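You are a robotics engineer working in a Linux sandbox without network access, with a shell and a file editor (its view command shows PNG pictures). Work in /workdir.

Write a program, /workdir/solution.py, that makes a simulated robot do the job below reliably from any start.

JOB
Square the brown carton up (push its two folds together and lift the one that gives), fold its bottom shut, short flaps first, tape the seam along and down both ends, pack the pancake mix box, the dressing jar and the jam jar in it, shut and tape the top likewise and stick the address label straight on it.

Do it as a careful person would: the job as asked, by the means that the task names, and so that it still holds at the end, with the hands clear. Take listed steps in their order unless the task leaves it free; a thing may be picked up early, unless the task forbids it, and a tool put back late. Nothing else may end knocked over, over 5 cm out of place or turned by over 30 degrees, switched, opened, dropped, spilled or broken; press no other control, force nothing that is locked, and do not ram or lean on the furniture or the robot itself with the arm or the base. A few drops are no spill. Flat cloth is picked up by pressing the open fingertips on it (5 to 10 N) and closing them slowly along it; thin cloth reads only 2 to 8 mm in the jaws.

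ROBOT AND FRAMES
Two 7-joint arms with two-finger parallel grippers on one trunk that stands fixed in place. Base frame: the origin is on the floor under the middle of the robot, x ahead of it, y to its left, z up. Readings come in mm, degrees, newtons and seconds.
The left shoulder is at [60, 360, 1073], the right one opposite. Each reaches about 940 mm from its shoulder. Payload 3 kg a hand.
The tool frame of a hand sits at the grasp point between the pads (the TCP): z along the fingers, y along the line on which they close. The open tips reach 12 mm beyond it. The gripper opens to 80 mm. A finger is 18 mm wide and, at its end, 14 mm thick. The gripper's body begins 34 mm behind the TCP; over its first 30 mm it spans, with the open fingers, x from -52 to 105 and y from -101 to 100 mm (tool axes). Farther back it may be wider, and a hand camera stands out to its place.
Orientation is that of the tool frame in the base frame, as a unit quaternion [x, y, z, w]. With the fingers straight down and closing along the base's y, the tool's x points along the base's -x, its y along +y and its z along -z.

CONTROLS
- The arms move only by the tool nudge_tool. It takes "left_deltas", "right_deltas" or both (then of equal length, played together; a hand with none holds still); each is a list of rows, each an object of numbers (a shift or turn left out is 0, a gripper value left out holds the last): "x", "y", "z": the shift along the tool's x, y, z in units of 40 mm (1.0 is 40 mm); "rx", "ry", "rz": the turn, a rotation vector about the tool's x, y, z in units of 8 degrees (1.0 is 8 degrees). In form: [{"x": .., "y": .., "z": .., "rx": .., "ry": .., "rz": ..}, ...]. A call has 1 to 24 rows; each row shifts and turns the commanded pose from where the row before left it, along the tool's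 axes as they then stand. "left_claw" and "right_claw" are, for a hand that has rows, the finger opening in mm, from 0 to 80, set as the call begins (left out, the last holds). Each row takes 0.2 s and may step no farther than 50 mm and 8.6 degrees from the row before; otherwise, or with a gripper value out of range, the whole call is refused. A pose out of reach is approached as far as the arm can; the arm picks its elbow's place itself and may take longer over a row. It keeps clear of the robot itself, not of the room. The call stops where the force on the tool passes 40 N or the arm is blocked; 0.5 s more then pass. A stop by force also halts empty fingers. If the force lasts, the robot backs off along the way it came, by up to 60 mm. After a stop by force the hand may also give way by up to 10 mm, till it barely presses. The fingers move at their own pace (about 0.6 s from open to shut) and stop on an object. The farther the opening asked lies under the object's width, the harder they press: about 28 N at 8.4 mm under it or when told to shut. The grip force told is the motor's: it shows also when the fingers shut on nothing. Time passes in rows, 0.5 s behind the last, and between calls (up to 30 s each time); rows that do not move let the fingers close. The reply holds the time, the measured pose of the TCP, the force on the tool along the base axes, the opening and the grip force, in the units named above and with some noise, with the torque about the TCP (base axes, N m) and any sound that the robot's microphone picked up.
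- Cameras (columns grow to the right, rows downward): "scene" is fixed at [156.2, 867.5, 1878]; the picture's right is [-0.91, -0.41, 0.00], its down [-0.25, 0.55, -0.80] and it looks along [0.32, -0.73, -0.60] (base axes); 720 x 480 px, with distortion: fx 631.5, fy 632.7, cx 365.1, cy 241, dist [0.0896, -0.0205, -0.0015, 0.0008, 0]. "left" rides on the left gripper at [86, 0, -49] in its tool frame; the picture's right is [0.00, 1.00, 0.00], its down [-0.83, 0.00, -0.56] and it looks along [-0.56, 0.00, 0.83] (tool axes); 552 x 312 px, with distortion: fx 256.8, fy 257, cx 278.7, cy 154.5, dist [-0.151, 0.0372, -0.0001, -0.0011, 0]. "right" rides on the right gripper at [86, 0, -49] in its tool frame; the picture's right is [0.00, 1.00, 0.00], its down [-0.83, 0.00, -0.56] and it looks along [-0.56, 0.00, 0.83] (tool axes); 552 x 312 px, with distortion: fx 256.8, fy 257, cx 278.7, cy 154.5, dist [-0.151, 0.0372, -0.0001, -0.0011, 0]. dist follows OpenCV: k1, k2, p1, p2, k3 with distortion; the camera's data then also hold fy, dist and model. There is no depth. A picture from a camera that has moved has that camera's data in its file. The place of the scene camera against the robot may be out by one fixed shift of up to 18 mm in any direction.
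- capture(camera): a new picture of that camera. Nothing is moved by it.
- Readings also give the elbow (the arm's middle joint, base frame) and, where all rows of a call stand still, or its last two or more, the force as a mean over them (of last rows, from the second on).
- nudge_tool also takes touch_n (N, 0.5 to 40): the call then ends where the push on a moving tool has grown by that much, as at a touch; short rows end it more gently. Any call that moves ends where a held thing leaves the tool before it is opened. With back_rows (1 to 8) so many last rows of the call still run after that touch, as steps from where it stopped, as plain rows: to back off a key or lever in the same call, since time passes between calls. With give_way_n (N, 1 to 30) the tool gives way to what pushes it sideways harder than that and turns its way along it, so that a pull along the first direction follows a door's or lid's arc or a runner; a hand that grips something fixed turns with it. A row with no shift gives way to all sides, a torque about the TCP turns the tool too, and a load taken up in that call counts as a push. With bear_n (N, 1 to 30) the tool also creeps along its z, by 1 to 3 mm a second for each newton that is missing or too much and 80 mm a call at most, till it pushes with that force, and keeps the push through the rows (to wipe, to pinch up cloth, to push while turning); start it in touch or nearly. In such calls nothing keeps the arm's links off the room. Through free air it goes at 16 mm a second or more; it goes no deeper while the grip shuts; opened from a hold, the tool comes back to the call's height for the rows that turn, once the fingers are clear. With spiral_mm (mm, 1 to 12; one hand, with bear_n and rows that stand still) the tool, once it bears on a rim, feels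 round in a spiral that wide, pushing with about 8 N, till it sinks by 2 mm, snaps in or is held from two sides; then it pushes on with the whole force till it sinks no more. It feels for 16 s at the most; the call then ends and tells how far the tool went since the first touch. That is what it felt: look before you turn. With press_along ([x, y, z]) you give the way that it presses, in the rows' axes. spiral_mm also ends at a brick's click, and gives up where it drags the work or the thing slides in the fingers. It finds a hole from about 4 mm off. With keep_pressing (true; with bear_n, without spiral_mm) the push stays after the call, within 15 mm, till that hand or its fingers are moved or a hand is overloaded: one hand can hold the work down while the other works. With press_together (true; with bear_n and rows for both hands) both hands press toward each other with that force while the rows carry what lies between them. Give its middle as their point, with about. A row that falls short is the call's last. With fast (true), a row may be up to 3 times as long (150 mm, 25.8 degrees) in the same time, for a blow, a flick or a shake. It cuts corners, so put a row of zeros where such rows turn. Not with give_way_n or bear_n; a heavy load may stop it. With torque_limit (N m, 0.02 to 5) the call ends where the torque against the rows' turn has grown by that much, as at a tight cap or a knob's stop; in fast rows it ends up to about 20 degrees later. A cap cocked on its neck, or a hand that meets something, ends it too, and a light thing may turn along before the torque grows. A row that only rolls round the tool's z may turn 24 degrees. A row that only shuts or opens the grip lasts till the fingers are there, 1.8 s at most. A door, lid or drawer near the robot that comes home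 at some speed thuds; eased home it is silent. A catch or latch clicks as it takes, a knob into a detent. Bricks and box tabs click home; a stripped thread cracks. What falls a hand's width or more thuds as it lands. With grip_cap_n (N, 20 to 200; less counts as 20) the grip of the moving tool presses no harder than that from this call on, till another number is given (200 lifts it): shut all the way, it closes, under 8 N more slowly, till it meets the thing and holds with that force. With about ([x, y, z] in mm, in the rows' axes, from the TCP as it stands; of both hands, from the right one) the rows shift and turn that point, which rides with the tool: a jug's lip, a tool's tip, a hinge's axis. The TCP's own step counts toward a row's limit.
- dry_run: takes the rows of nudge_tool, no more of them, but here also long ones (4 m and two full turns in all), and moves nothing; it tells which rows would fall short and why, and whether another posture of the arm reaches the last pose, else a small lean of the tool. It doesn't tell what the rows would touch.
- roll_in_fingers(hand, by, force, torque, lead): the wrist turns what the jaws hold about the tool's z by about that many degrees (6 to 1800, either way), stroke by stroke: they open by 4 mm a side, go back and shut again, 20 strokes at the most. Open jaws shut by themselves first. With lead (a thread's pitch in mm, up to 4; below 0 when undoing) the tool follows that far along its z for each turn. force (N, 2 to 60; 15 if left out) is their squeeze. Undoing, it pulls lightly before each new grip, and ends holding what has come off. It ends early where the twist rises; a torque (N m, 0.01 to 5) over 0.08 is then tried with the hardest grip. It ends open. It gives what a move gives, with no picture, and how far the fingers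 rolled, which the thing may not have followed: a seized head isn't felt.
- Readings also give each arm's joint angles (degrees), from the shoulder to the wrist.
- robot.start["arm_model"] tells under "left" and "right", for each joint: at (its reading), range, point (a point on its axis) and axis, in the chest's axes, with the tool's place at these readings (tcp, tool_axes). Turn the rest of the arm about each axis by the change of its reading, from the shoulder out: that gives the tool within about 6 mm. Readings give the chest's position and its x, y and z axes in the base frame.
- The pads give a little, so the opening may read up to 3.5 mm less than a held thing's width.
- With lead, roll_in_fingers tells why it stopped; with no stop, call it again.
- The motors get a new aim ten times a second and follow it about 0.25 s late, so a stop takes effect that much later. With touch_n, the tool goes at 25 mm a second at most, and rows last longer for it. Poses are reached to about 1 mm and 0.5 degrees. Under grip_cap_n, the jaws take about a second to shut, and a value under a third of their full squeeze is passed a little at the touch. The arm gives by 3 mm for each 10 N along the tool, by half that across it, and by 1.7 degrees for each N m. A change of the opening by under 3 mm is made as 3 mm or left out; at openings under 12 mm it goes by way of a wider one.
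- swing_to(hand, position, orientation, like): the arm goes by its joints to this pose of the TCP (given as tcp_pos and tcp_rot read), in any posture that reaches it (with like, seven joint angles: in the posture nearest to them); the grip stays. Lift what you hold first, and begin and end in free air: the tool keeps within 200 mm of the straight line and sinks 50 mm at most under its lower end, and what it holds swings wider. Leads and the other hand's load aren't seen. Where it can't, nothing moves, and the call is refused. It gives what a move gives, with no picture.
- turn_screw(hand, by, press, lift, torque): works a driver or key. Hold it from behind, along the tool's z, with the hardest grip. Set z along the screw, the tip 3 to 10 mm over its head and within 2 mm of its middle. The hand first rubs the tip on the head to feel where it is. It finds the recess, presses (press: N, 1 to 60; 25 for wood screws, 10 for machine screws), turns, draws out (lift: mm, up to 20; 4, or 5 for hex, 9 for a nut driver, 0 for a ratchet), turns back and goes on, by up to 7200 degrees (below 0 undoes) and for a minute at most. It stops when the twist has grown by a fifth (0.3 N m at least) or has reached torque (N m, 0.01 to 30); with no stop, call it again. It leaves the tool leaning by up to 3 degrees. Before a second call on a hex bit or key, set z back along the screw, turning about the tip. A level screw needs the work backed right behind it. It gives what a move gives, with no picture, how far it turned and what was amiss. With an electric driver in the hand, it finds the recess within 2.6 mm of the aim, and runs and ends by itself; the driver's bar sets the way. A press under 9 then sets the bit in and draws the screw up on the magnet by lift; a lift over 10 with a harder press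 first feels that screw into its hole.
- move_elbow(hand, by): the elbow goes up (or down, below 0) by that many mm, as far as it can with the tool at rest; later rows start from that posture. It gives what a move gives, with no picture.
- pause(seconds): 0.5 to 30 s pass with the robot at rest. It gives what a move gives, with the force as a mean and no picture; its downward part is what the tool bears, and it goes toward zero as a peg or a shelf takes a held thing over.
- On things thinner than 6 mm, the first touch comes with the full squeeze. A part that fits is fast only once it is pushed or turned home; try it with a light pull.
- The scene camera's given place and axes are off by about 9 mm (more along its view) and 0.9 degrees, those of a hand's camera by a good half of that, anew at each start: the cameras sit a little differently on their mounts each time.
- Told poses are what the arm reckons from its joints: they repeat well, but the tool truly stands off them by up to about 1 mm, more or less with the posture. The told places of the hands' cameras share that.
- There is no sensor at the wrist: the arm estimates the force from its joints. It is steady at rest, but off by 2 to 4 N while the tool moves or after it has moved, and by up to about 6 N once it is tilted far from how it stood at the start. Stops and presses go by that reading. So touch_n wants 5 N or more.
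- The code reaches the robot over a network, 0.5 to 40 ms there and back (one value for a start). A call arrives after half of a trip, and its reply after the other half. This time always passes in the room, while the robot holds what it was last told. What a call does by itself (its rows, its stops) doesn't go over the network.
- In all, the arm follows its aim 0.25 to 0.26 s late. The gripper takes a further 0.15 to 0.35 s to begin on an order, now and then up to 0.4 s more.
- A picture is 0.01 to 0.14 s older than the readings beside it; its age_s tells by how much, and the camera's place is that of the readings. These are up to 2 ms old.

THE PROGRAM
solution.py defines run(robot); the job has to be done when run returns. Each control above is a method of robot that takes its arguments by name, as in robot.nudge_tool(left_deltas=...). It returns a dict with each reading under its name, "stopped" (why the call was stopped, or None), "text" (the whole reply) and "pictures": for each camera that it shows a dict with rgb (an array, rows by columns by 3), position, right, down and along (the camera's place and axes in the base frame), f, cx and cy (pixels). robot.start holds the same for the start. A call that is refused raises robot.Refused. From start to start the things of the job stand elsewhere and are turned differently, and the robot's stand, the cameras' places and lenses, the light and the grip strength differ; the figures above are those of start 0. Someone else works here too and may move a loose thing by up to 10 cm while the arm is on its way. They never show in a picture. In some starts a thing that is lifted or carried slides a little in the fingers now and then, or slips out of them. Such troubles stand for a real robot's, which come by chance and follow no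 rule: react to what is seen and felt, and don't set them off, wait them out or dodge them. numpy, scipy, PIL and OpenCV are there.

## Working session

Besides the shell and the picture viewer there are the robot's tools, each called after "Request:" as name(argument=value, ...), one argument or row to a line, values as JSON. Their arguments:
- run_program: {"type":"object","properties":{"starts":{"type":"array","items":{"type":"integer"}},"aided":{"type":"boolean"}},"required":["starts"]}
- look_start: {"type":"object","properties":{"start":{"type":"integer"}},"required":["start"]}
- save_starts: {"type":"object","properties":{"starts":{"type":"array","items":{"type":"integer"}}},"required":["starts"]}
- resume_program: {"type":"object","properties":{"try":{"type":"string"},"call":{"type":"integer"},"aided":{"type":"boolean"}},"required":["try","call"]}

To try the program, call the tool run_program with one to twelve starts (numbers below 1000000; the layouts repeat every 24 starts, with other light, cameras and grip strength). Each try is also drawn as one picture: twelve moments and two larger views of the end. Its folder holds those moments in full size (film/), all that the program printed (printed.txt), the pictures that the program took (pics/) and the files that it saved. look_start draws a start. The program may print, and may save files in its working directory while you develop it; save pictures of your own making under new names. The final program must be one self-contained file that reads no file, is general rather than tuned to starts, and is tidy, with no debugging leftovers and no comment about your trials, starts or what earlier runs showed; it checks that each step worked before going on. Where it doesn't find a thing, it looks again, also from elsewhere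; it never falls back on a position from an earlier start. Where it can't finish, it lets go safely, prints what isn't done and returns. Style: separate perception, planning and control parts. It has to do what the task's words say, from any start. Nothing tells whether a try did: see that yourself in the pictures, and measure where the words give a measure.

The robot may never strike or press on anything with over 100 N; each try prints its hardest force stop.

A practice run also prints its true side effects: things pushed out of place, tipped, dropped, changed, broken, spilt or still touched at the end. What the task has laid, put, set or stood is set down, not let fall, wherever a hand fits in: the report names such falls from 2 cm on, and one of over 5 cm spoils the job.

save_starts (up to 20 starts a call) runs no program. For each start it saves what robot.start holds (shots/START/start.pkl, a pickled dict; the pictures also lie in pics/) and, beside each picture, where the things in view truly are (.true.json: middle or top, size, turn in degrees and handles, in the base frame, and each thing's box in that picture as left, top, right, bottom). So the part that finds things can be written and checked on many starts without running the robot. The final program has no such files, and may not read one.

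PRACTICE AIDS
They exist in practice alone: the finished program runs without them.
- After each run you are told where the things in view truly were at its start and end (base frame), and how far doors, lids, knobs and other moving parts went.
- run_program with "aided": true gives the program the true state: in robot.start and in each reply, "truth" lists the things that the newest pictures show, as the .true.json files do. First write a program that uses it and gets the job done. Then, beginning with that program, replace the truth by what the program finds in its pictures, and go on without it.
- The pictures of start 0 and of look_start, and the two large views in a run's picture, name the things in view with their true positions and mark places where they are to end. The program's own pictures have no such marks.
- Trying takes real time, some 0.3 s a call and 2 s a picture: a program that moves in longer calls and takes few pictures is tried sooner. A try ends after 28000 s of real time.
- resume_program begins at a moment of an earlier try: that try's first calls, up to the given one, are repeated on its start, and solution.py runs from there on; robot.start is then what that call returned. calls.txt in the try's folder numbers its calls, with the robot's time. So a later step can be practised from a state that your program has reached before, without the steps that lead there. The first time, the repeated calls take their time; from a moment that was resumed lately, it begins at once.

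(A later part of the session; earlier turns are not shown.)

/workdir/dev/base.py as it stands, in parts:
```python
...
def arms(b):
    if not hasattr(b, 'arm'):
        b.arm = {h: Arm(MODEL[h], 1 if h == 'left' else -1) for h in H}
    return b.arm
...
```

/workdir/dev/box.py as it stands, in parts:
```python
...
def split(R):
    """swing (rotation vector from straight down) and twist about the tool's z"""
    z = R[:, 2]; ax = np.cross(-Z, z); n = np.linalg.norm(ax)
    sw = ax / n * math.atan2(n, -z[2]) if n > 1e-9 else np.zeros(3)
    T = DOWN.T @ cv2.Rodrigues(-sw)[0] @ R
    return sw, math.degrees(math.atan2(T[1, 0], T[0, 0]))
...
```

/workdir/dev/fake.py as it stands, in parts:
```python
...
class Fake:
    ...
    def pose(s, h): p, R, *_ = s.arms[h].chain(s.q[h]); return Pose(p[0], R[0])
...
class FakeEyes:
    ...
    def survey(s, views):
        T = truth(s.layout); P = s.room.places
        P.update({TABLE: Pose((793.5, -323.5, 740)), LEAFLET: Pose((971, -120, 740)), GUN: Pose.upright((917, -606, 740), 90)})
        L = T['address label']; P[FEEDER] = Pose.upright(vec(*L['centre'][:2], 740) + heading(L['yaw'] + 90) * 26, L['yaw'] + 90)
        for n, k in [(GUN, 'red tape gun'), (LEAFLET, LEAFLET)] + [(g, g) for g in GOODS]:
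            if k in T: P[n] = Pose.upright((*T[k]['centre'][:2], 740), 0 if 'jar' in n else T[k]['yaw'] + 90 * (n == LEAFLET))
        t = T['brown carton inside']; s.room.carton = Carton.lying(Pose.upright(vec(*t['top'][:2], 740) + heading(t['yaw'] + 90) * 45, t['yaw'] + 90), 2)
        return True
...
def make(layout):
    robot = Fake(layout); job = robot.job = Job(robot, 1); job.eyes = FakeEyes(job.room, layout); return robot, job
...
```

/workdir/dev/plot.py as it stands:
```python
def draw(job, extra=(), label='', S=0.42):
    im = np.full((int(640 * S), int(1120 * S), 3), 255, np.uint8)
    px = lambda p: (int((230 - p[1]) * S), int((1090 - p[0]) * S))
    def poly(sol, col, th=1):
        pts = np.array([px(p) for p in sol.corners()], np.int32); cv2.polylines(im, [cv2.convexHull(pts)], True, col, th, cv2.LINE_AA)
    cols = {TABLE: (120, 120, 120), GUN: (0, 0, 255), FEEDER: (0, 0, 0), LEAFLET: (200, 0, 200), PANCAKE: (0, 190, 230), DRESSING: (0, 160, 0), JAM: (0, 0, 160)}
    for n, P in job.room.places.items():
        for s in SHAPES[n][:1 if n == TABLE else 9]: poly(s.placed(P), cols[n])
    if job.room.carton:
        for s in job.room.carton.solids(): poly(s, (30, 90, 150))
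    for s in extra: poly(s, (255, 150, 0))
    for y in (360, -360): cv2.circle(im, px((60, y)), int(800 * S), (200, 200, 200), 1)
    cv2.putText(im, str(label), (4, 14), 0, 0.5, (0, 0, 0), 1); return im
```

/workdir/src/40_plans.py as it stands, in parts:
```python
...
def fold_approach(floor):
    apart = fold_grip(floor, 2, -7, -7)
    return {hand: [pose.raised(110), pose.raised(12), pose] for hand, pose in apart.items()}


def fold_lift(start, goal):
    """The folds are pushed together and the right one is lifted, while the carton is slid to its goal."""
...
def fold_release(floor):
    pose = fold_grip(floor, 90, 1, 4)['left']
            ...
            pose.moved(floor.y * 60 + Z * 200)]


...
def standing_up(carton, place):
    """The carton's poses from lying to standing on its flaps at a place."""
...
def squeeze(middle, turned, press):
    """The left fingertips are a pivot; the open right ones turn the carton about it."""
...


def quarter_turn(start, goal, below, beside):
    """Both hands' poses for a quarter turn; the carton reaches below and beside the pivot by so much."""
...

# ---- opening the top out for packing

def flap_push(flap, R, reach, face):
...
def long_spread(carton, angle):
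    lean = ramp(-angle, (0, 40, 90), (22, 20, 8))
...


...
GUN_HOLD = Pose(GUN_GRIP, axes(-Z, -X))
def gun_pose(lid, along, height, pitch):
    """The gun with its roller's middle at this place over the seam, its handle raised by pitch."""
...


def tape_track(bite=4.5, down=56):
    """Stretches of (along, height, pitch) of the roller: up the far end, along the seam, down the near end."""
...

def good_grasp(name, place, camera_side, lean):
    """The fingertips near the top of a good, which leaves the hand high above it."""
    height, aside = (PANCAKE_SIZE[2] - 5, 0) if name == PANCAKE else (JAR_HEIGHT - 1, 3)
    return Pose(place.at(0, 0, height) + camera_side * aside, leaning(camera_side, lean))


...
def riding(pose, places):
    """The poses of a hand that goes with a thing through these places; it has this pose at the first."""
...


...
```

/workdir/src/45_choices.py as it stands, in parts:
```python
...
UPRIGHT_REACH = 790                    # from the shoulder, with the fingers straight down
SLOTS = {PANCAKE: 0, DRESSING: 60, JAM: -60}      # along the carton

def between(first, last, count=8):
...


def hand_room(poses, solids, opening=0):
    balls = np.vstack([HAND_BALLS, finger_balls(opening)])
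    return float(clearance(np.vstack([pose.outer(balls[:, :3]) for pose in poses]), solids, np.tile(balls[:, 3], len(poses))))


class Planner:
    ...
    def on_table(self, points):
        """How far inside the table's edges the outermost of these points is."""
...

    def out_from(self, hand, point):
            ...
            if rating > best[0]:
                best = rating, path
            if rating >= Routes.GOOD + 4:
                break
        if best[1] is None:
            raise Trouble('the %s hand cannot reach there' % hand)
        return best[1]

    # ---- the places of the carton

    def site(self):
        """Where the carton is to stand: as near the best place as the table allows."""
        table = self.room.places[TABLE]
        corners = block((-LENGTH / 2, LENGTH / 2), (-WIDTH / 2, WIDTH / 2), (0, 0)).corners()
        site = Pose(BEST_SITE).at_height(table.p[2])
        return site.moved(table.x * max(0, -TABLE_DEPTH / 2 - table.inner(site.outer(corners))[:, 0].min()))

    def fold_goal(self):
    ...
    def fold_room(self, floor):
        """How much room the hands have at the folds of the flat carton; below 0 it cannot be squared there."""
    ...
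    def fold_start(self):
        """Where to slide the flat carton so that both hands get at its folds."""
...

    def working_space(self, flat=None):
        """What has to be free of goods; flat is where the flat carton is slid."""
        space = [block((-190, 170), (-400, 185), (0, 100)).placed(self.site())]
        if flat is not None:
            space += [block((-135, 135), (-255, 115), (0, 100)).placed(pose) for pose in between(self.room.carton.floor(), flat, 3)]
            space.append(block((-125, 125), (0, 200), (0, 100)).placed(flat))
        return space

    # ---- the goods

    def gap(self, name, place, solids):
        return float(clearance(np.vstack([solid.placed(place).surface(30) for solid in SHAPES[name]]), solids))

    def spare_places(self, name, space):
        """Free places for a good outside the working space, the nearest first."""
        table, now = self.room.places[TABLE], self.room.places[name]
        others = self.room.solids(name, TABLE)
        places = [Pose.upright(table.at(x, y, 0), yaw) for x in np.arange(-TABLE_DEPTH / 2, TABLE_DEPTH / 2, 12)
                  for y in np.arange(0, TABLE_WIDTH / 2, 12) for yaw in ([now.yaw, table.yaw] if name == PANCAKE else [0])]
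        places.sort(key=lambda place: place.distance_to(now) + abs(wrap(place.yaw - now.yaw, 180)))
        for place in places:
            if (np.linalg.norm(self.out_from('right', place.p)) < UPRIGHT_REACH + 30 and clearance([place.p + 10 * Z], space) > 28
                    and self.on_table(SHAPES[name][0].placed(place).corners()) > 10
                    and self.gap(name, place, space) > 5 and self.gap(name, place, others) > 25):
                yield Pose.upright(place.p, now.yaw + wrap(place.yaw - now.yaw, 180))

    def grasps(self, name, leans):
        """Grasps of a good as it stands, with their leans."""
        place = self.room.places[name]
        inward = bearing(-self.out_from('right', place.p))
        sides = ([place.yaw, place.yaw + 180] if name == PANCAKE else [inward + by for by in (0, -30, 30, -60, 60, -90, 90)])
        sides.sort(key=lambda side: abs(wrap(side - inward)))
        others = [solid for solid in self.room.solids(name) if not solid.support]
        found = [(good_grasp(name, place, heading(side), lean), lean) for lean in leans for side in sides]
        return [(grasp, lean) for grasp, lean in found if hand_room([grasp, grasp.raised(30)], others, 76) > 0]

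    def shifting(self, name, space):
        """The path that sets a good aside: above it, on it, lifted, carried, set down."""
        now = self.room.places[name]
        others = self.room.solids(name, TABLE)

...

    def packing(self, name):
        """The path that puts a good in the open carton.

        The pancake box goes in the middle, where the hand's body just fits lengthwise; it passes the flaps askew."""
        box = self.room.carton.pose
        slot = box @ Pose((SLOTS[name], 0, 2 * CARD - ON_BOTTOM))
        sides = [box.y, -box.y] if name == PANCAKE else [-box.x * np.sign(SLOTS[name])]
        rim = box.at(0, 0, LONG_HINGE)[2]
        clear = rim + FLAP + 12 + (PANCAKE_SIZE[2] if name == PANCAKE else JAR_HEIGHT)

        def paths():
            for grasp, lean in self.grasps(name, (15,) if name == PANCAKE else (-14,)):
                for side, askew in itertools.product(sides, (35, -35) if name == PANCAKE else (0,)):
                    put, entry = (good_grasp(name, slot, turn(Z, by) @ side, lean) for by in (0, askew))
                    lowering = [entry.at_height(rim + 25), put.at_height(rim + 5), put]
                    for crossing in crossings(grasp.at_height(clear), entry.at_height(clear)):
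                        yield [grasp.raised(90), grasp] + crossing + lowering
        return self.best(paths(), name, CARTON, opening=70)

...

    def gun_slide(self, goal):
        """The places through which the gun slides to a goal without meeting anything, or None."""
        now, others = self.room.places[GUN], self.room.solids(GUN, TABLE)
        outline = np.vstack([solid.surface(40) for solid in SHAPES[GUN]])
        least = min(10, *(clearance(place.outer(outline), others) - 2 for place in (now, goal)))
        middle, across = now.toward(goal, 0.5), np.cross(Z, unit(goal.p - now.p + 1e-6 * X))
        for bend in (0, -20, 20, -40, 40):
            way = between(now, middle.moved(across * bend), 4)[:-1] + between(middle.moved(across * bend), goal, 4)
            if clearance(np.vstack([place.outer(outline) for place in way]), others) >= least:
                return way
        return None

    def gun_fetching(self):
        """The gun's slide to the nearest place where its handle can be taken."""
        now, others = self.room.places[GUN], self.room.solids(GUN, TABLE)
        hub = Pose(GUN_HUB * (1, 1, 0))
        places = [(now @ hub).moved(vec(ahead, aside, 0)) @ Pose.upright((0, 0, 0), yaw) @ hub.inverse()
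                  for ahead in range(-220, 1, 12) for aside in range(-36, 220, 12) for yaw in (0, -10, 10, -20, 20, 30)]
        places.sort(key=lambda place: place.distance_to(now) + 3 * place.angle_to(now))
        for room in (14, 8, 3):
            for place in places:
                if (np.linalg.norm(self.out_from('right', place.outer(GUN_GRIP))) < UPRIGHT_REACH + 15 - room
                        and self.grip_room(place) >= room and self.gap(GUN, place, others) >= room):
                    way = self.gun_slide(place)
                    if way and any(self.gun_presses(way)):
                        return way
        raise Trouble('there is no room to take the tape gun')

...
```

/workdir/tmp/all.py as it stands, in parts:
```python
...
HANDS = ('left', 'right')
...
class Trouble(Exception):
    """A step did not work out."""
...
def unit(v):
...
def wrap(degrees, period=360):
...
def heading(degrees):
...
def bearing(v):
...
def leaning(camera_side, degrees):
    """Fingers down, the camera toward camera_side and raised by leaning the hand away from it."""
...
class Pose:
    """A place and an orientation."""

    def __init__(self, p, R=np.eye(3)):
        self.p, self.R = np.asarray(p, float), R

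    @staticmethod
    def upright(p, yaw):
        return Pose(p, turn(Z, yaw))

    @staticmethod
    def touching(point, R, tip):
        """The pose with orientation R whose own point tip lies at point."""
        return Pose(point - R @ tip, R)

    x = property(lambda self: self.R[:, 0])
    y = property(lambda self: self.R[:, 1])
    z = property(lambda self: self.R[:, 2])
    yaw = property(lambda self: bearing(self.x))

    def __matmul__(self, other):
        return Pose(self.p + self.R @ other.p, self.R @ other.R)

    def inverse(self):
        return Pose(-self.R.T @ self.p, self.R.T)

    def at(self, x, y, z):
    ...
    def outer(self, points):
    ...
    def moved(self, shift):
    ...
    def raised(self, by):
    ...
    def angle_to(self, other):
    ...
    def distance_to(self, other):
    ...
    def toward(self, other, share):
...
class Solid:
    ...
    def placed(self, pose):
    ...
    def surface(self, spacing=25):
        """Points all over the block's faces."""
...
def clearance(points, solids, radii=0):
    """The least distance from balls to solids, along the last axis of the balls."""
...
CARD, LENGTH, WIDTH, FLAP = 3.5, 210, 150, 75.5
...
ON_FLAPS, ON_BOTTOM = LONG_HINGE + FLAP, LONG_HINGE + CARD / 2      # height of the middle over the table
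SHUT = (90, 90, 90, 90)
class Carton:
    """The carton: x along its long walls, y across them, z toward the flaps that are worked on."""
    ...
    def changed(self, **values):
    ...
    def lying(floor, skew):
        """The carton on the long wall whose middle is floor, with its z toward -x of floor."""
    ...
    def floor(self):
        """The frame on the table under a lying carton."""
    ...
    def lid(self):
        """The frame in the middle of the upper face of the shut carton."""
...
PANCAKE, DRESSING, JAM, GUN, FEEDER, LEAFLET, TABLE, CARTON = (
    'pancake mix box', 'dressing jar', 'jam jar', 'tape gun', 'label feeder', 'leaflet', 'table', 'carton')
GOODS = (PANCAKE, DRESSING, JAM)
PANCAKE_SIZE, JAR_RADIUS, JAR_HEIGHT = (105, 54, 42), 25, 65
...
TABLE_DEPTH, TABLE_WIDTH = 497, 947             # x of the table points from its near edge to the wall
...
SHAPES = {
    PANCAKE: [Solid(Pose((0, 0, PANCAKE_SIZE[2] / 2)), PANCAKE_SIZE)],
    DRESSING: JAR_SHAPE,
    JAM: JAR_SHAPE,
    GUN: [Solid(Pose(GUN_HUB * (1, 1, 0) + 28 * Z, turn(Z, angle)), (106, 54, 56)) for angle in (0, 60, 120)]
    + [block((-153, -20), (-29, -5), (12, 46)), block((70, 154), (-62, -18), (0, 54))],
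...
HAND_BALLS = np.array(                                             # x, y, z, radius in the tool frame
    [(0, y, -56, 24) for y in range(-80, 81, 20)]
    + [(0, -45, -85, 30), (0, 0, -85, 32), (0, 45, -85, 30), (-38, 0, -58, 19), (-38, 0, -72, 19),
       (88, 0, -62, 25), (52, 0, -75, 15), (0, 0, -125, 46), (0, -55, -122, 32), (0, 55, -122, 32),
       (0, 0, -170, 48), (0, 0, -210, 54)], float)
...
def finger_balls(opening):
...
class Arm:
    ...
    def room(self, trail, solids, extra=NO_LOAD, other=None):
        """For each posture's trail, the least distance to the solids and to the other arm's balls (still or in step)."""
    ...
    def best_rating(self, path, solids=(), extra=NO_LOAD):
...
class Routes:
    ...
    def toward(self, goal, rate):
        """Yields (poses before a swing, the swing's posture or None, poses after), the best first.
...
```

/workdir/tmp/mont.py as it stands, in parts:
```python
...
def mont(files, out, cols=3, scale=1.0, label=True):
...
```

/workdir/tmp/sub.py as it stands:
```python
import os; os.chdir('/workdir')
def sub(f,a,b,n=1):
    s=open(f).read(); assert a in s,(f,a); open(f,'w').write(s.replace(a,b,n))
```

View /workdir/tmp/m.png

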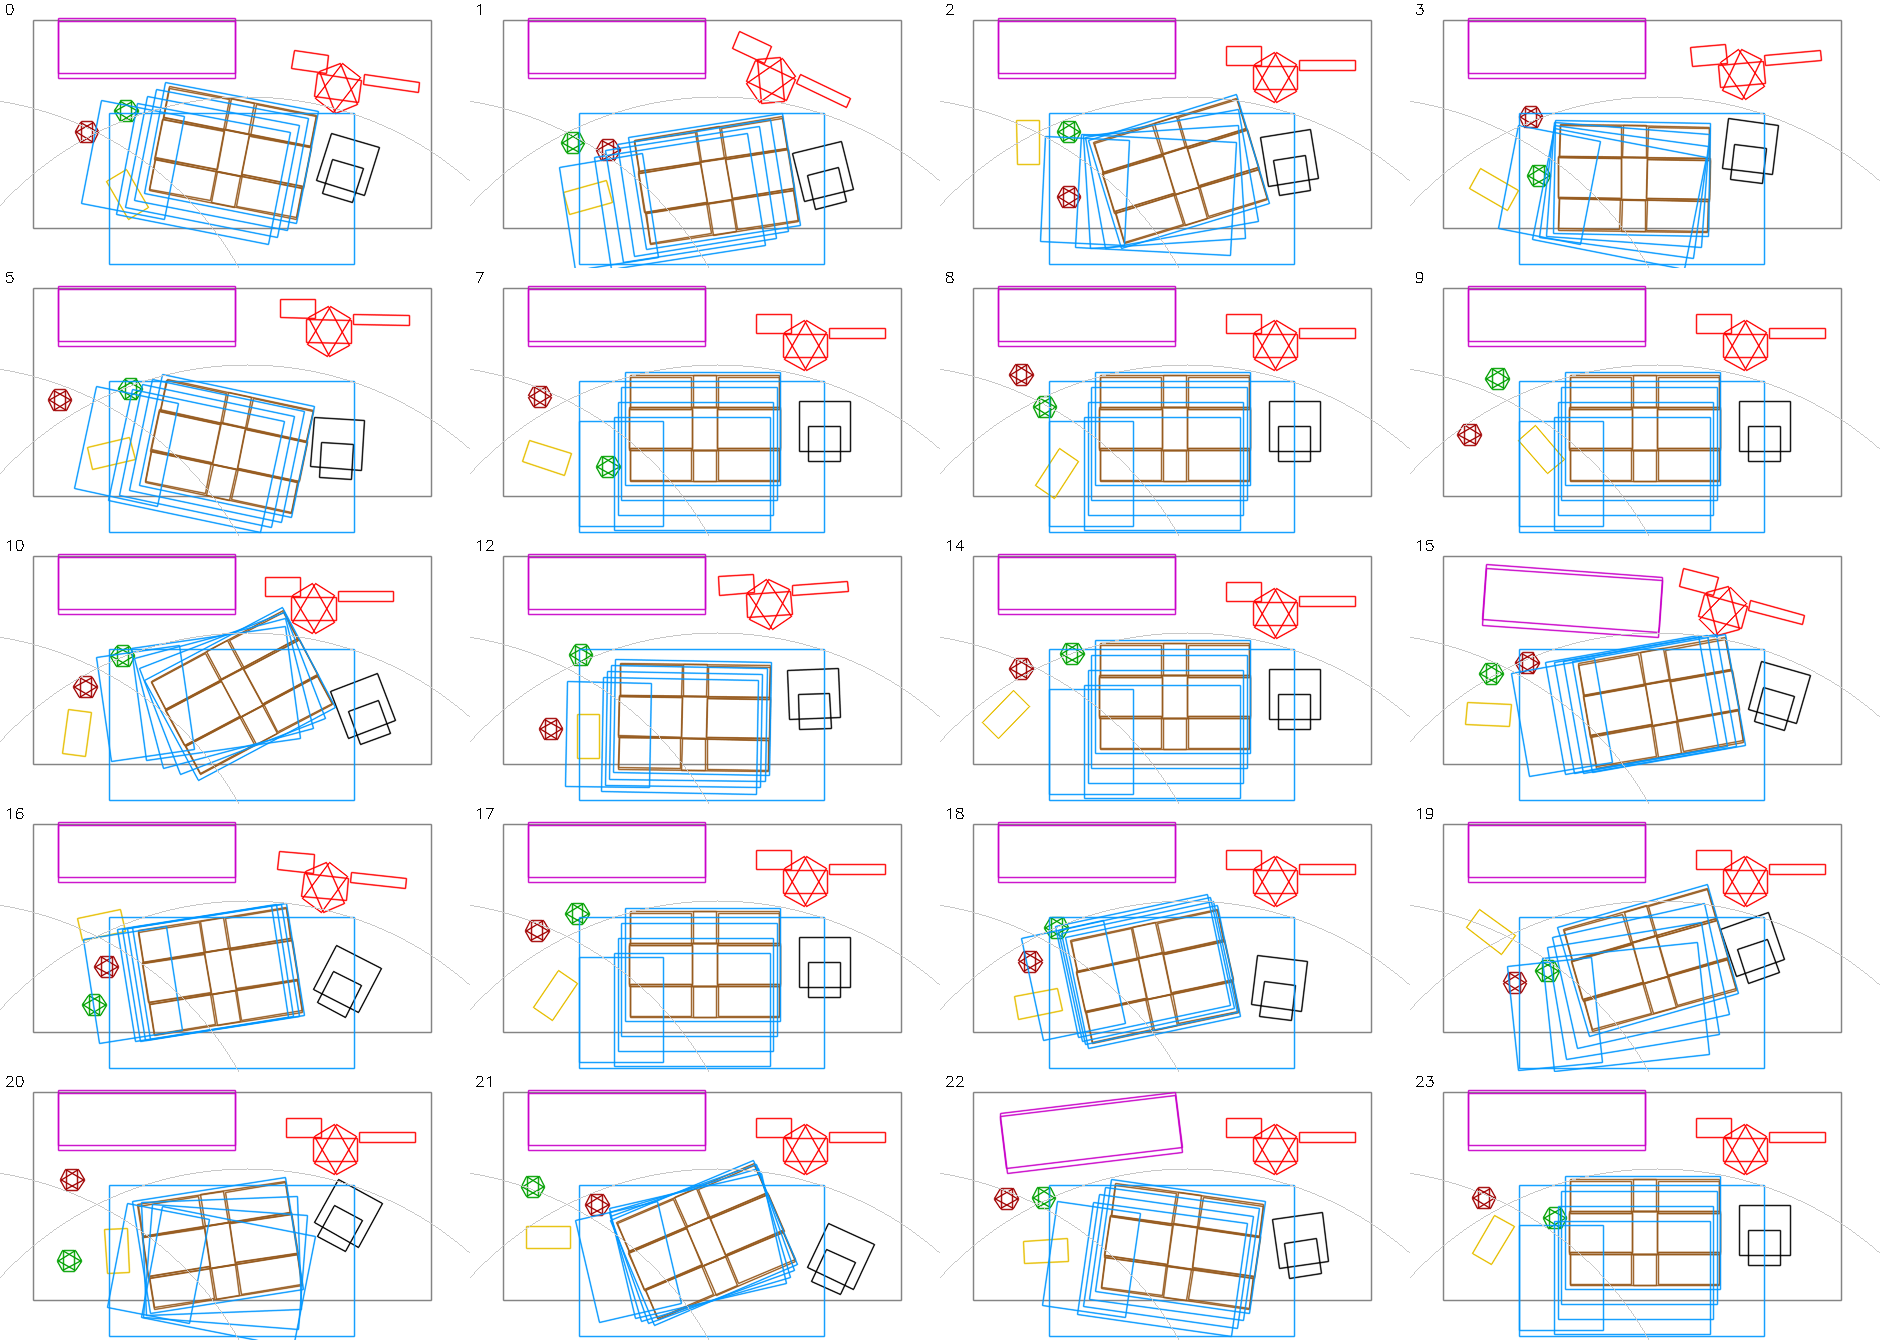

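```bash
cd /workdir && python3 - <<'E'
exec(open('/workdir/tmp/sub.py').read())
f='/workdir/src/40_plans.py'
sub(f,'''# ---- opening the top out for packing
''','''def turning_over(carton, site):
    """The carton's middle before and after each of two quarter turns, and the hands' paths for them."""
    end, regrip = LENGTH / 2 + CARD, 10
    halfway, last = site.moved(site.x * 15).raised(end), site.raised(ON_BOTTOM + regrip)
    again = halfway.moved(-site.x * regrip)
    return [(carton.pose, halfway, quarter_turn(carton.pose, halfway, ON_FLAPS, end)),
            (again, last, quarter_turn(again, last, end, ON_BOTTOM + regrip))]


# ---- opening the top out for packing
''')
sub(f,'''def good_grasp(name, place, camera_side, lean):
    """The fingertips near the top of a good, which leaves the hand high above it."""
    height, aside = (PANCAKE_SIZE[2] - 5, 0) if name == PANCAKE else (JAR_HEIGHT - 1, 3)
    return Pose(place.at(0, 0, height) + camera_side * aside, leaning(camera_side, lean))''','''def good_grasp(name, place, camera_side, lean):
    """The fingertips near the top of a good, which leaves the hand high above it."""
    height, aside = (PANCAKE_SIZE[2] - (5 if lean else 0), 0) if name == PANCAKE else (JAR_HEIGHT - 1, -lean / 5)
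    return Pose(place.at(0, 0, height) + camera_side * aside, leaning(camera_side, lean))''')
f='/workdir/src/45_choices.py'
sub(f,'''def hand_room(poses, solids, opening=0):
    balls = np.vstack([HAND_BALLS, finger_balls(opening)])
    return float(clearance(np.vstack([pose.outer(balls[:, :3]) for pose in poses]), solids, np.tile(balls[:, 3], len(poses))))
''','''def hand_balls(poses, opening=0):
    balls = np.vstack([HAND_BALLS, finger_balls(opening)])
    return np.vstack([np.column_stack([pose.outer(balls[:, :3]), balls[:, 3]]) for pose in poses])


def ball_room(balls, solids):
    return float(clearance(balls[:, :3], solids, balls[:, 3]))


def hand_room(poses, solids, opening=0):
    return ball_room(hand_balls(poses, opening), solids)


def gap(name, place, solids):
    return float(clearance(place.outer(OUTLINES[name]), solids))
''')
sub(f,"SLOTS = {","OUTLINES = {name: np.vstack([solid.surface(30) for solid in SHAPES[name]]) for name in (*GOODS, GUN)}\nPACKING_LEANS = {PANCAKE: 15, DRESSING: -14, JAM: -14}\nSLOTS = {")
s=open(f).read()
a=s.index('    def working_space'); b=s.index('    def packing(')
s=s[:a]+'''    def working_space(self, flat=None):
        """Balls that fill what the carton and the hands sweep low over the table; flat is where the flat carton is slid."""
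        site, now = self.site(), self.room.carton
        standing, upright = Carton(site.raised(ON_FLAPS)), Carton(site.raised(ON_BOTTOM))
        cartons, poses = [now] + [upright.changed(upper=(angle, 0, angle, 0)) for angle in (-100, -135)], []
        if flat is not None:
            goal = self.fold_goal()
            cartons += [Carton.lying(pose, 2) for pose in between(now.floor(), flat, 4)]
            cartons += [Carton.lying(pose, skew) for pose, skew in zip(between(flat, goal, 3), (20, 40, 65, 90))]
            cartons += [Carton(pose) for pose in standing_up(cartons[-1], site)[::2]]
            poses += fold_approach(flat)['left'] + fold_lift(flat, goal)['left'][::2] + fold_release(goal)
        if flat is not None or now.pose.p[2] > upright.pose.p[2] + 20:
            cartons += [Carton(site.moved(site.x * ahead).raised(ON_BOTTOM), lower=SHUT) for ahead in (-30, 30)]
            for first, last, paths in turning_over(standing if flat is not None else now, site):
                poses += paths['left'][::2] + [squeeze(first, 0, -50)['left'], squeeze(last, 90, -30)['left']]
        poses += [long_spread(upright, angle)['left'] for angle in (-100, -135)]
        poses += [gun_pose(standing.lid(), *stop) @ GUN_HOLD for stop in tape_track()[0][:2]]
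        points = np.vstack([solid.surface(40) for carton in cartons for solid in carton.solids()])
        balls = np.vstack([hand_balls(poses, 30), np.column_stack([points, np.full(len(points), 6.0)])])
        return balls[balls[:, 2] - balls[:, 3] < site.p[2] + JAR_HEIGHT + 25]

    # ---- the goods

    def reaches(self, hand, pose):
        """Whether a grasp is within the arm's reach, which grows as the hand leans toward its shoulder."""
        outward = self.out_from(hand, pose.p)
        return np.linalg.norm(outward) < UPRIGHT_REACH + 165 * (pose.z @ unit(outward))

    def grasps(self, hand, name, place, leans, solids):
        """The grasps of a good at a place that are within reach and clear of these solids."""
        inward = bearing(-self.out_from(hand, place.p))
        sides = [place.yaw, place.yaw + 180] if name == PANCAKE else [inward + by for by in range(-180, 180, 30)]
        sides.sort(key=lambda side: abs(wrap(side - inward)))
        for lean, side in itertools.product(leans, sides):
            grasp = good_grasp(name, place, heading(side), lean)
            if self.reaches(hand, grasp) and hand_room([grasp, grasp.raised(40), grasp.raised(90)], solids, 76) > 2:
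                yield grasp

    def suits(self, name, place, space, others):
        """Whether a good may wait here, out of the way and ready to be packed."""
        site = self.site()
        fixed = [solid for solid in self.room.solids(CARTON, *GOODS) if not solid.support]
        opened = [solid for ahead, aside in ((-8, 12), (12, 8)) for solid in
                  Carton(site @ Pose((ahead, aside, ON_BOTTOM)), (-68, 0, -68, 0), SHUT).solids()[1::3]]
        later = [solid.placed(others[other]) for other in GOODS[GOODS.index(name) + 1:] if other in others for solid in SHAPES[other]]
        return (ball_room(space, [solid.placed(place) for solid in SHAPES[name]]) > 6
                and any(self.grasps('right', name, place, [PACKING_LEANS[name]], fixed + opened + later)))

    def spare_places(self, name, space):
        """The places on the table that would suit a good if it were alone, the nearest first."""
        table, now = self.room.places[TABLE], self.room.places[name]
        fixed = self.room.solids(TABLE, *GOODS)
        yaws = [now.yaw + by for by in (0, -30, 30, -60, 60, 90)] if name == PANCAKE else [0]
        spots = [table.at(x, y, 0) for x in np.arange(-TABLE_DEPTH / 2, TABLE_DEPTH / 2, 18) for y in np.arange(0, TABLE_WIDTH / 2, 18)]
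        places = [Pose.upright(spot, yaw) for spot in spots for yaw in yaws
                  if np.linalg.norm(self.out_from('right', spot)) < UPRIGHT_REACH + 35
                  and (np.linalg.norm(space[:, :3] - spot - 35 * Z, axis=1) - space[:, 3]).min() > 35]
        places = [place for place in places if self.on_table(place.outer(OUTLINES[name])) > 8 and gap(name, place, fixed) > 20
                  and ball_room(space, [solid.placed(place) for solid in SHAPES[name]]) > 16 and self.suits(name, place, space, {})]
        return sorted(places, key=lambda place: place.distance_to(now) + place.angle_to(now))

    def shifts(self, name, now, place, others):
        """Yields the hands and paths that take a good to a place: above it, on it, lifted, carried, set down."""
        solids = self.room.solids(TABLE, *GOODS) + [solid.placed(pose) for other, pose in others.items() for solid in SHAPES[other]]
        if gap(name, place, solids) < 20:
            return
        way = self.slide(name, now.raised(16), place.raised(16), solids)
        way = [now] + (way or [pose.raised(JAR_HEIGHT + 12) for pose in between(now, place)]) + [place]
        for hand in ('right', 'left'):
            for grasp in self.grasps(hand, name, now, (0,) if name == PANCAKE else (0, -14, 14), solids):
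                path = riding(grasp, way)
                if self.reaches(hand, path[-1]) and hand_room(path + [path[-1].raised(45)], solids, 66) > 2:
                    yield hand, [grasp.raised(90)] + path

    def rearrangement(self, space, waiting):
        """The fewest moves, as (name, place), after which all goods that wait are out of the way and ready to be packed."""
        spare = {}

        def search(places, names):
            if not names:
                return [] if all(self.suits(name, place, space, places) for name, place in places.items()) else None
            name, tried = names[0], []
            others = {other: place for other, place in places.items() if other != name}
            if name not in spare:
                spare[name] = self.spare_places(name, space)
            for place in spare[name]:
                if (len(tried) < 8 and all(place.distance_to(old) + place.angle_to(old) > 40 for old in tried)
                        and any(self.shifts(name, places[name], place, others))):
                    tried.append(place)
                    rest = search({**others, name: place}, names[1:])
                    if rest is not None:
                        return [(name, place)] + rest
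            return None

        places = {name: self.room.places[name] for name in waiting}
        misplaced = {name for name in waiting if not self.suits(name, places[name], space, {})}
        for count in range(len(waiting) + 1):
            for names in itertools.permutations(waiting, count):
                moves = search(places, names) if misplaced <= set(names) else None
                if moves is not None:
                    return moves
        raise Trouble('there is no room to set the goods aside')

    def shifting(self, name, place, hands=HANDS):
        """The hand and the path that set a good aside."""
        others = {other: self.room.places[other] for other in GOODS if other != name and other in self.room.places}
        for hand, path in self.shifts(name, self.room.places[name], place, others):
            if hand in hands and self.arms[hand].best_rating(path, self.room.solids(name), finger_balls(70)) > 4:
                return hand, path
        raise Trouble('the %s cannot be set aside' % name)

'''+s[b:]
open(f,'w').write(s)
sub(f,'''            for grasp, lean in self.grasps(name, (15,) if name == PANCAKE else (-14,)):
''','''            lean, others = PACKING_LEANS[name], [solid for solid in self.room.solids(name) if not solid.support]
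            for grasp in self.grasps('right', name, self.room.places[name], [lean], others):
''')
s=open(f).read()
a=s.index('    def gun_slide'); b=s.index('    def gun_fetching')
s=s[:a]+'''    def gun_slide(self, goal):
        return self.slide(GUN, self.room.places[GUN], goal, self.room.solids(GUN, TABLE))

'''+s[b:]
s=s.replace('self.gap(','gap(')
open(f,'w').write(s)
sub(f,'''    # ---- the places of the carton
''','''    @staticmethod
    def slide(name, start, goal, solids):
        """The places through which a thing slides to a goal without meeting these solids, or None."""
        least = min(10, *(gap(name, place, solids) - 2 for place in (start, goal)))
        middle, across = start.toward(goal, 0.5), np.cross(Z, unit(goal.p - start.p + 1e-6 * X))
        for bend in (0, -20, 20, -40, 40, -70, 70):
            way = between(start, middle.moved(across * bend), 4)[:-1] + between(middle.moved(across * bend), goal, 4)
            if clearance(np.vstack([place.outer(OUTLINES[name]) for place in way]), solids) >= least:
                return way
        return None

    # ---- the places of the carton
''')
E
cat > tmp/t1.py <<'E'
import sys; LL=[int(a) for a in sys.argv[1:]]; sys.argv=['x']
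exec(open('/workdir/dev/fake.py').read().split("if __name__")[0]); exec(open('/workdir/dev/plot.py').read())
sys.path.insert(0,'/workdir/tmp'); from mont import mont
ims=[]
for L in LL or [0,1,2,3,5,7,8,9,10,11,12,14,15,16,17,18,19,20,21,22,23]:
    robot, job = make(L); job.eyes.survey(None); pl=job.planner
    fl=job.room.carton.floor(); t=time.time()
    goal = fl if pl.fold_room(fl) >= 4 else pl.fold_start()
    sp = pl.working_space(goal)
    try: moves = pl.rearrangement(sp, GOODS)
    except Trouble: moves=[]; print(L,'none')
    print(L, '%.1fs' % (time.time()-t), len(sp), [(n[:4], P.p[:2], round(P.yaw)) for n,P in moves])
    im=draw(job, [s.placed(P) for n,P in moves for s in SHAPES[n]], L)
    ov=im.copy()
    for b in sp: cv2.circle(ov,(int((230-b[1])*.42),int((1090-b[0])*.42)),int(b[3]*.42),(255,200,200),-1)
    ims.append(cv2.addWeighted(im,.6,ov,.4,0))
mont(ims[:20],'/workdir/tmp/m.png',4)
E
OMP_NUM_THREADS=1 python3 tmp/t1.py
```

```text
0 1.4s 6924 [('panc', array([617.,  72.]), -150), ('dres', array([743.,  90.]), 0)]
1 2.5s 6924 [('panc', array([599.,  72.]), -104), ('dres', array([743.,   0.]), 0), ('jam ', array([725.,  72.]), 0)]
2 2.6s 6924 [('panc', array([761.,  54.]), -179), ('dres', array([581., 108.]), 0), ('jam ', array([653., 108.]), 0)]
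3 2.4s 6924 [('panc', array([617.,  72.]), 31), ('dres', array([743.,   0.]), 0), ('jam ', array([761.,  72.]), 0)]
5 1.9s 6924 [('panc', array([599.,  72.]), 74), ('dres', array([743.,  18.]), 0), ('jam ', array([725.,  90.]), 0)]
7 2.1s 6924 [('panc', array([599.,  54.]), -108), ('dres', array([743.,   0.]), 0), ('jam ', array([761.,  72.]), 0)]
8 none
8 10.2s 6924 []
9 none
9 7.0s 6924 []
10 1.6s 6924 [('panc', array([617.,  90.]), -8), ('dres', array([725., 108.]), 0)]
11 2.0s 6924 [('panc', array([617.,  72.]), 34), ('dres', array([761.,   0.]), 0)]
12 3.0s 6924 [('panc', array([707., 108.]), 0), ('dres', array([761.,   0.]), 0), ('jam ', array([599.,  72.]), 0)]
14 2.0s 6924 [('panc', array([617.,  72.]), 15), ('dres', array([725.,  90.]), 0)]
15 1.8s 6924 [('panc', array([671.,  90.]), 147), ('jam ', array([581.,  54.]), 0)]
16 none
16 5.7s 6924 []
17 none
17 6.8s 6924 []
18 1.7s 6924 [('panc', array([599.,  54.]), -109), ('dres', array([761.,  72.]), 0), ('jam ', array([689.,  90.]), 0)]
19 1.2s 6924 [('dres', array([689.,  90.]), 0), ('jam ', array([581.,  54.]), 0)]
20 2.6s 6924 [('panc', array([743.,  18.]), -57), ('dres', array([599.,  72.]), 0), ('jam ', array([689., 108.]), 0)]
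21 2.6s 6924 [('panc', array([725.,  36.]), 90), ('dres', array([653., 108.]), 0), ('jam ', array([581.,  54.]), 0)]
22 2.2s 6924 [('panc', array([617.,  72.]), 33), ('dres', array([761.,   0.]), 0), ('jam ', array([743.,  72.]), 0)]
23 2.4s 6924 [('panc', array([689.,  90.]), 149), ('dres', array([581.,  54.]), 0), ('jam ', array([779.,  36.]), 0)]
```

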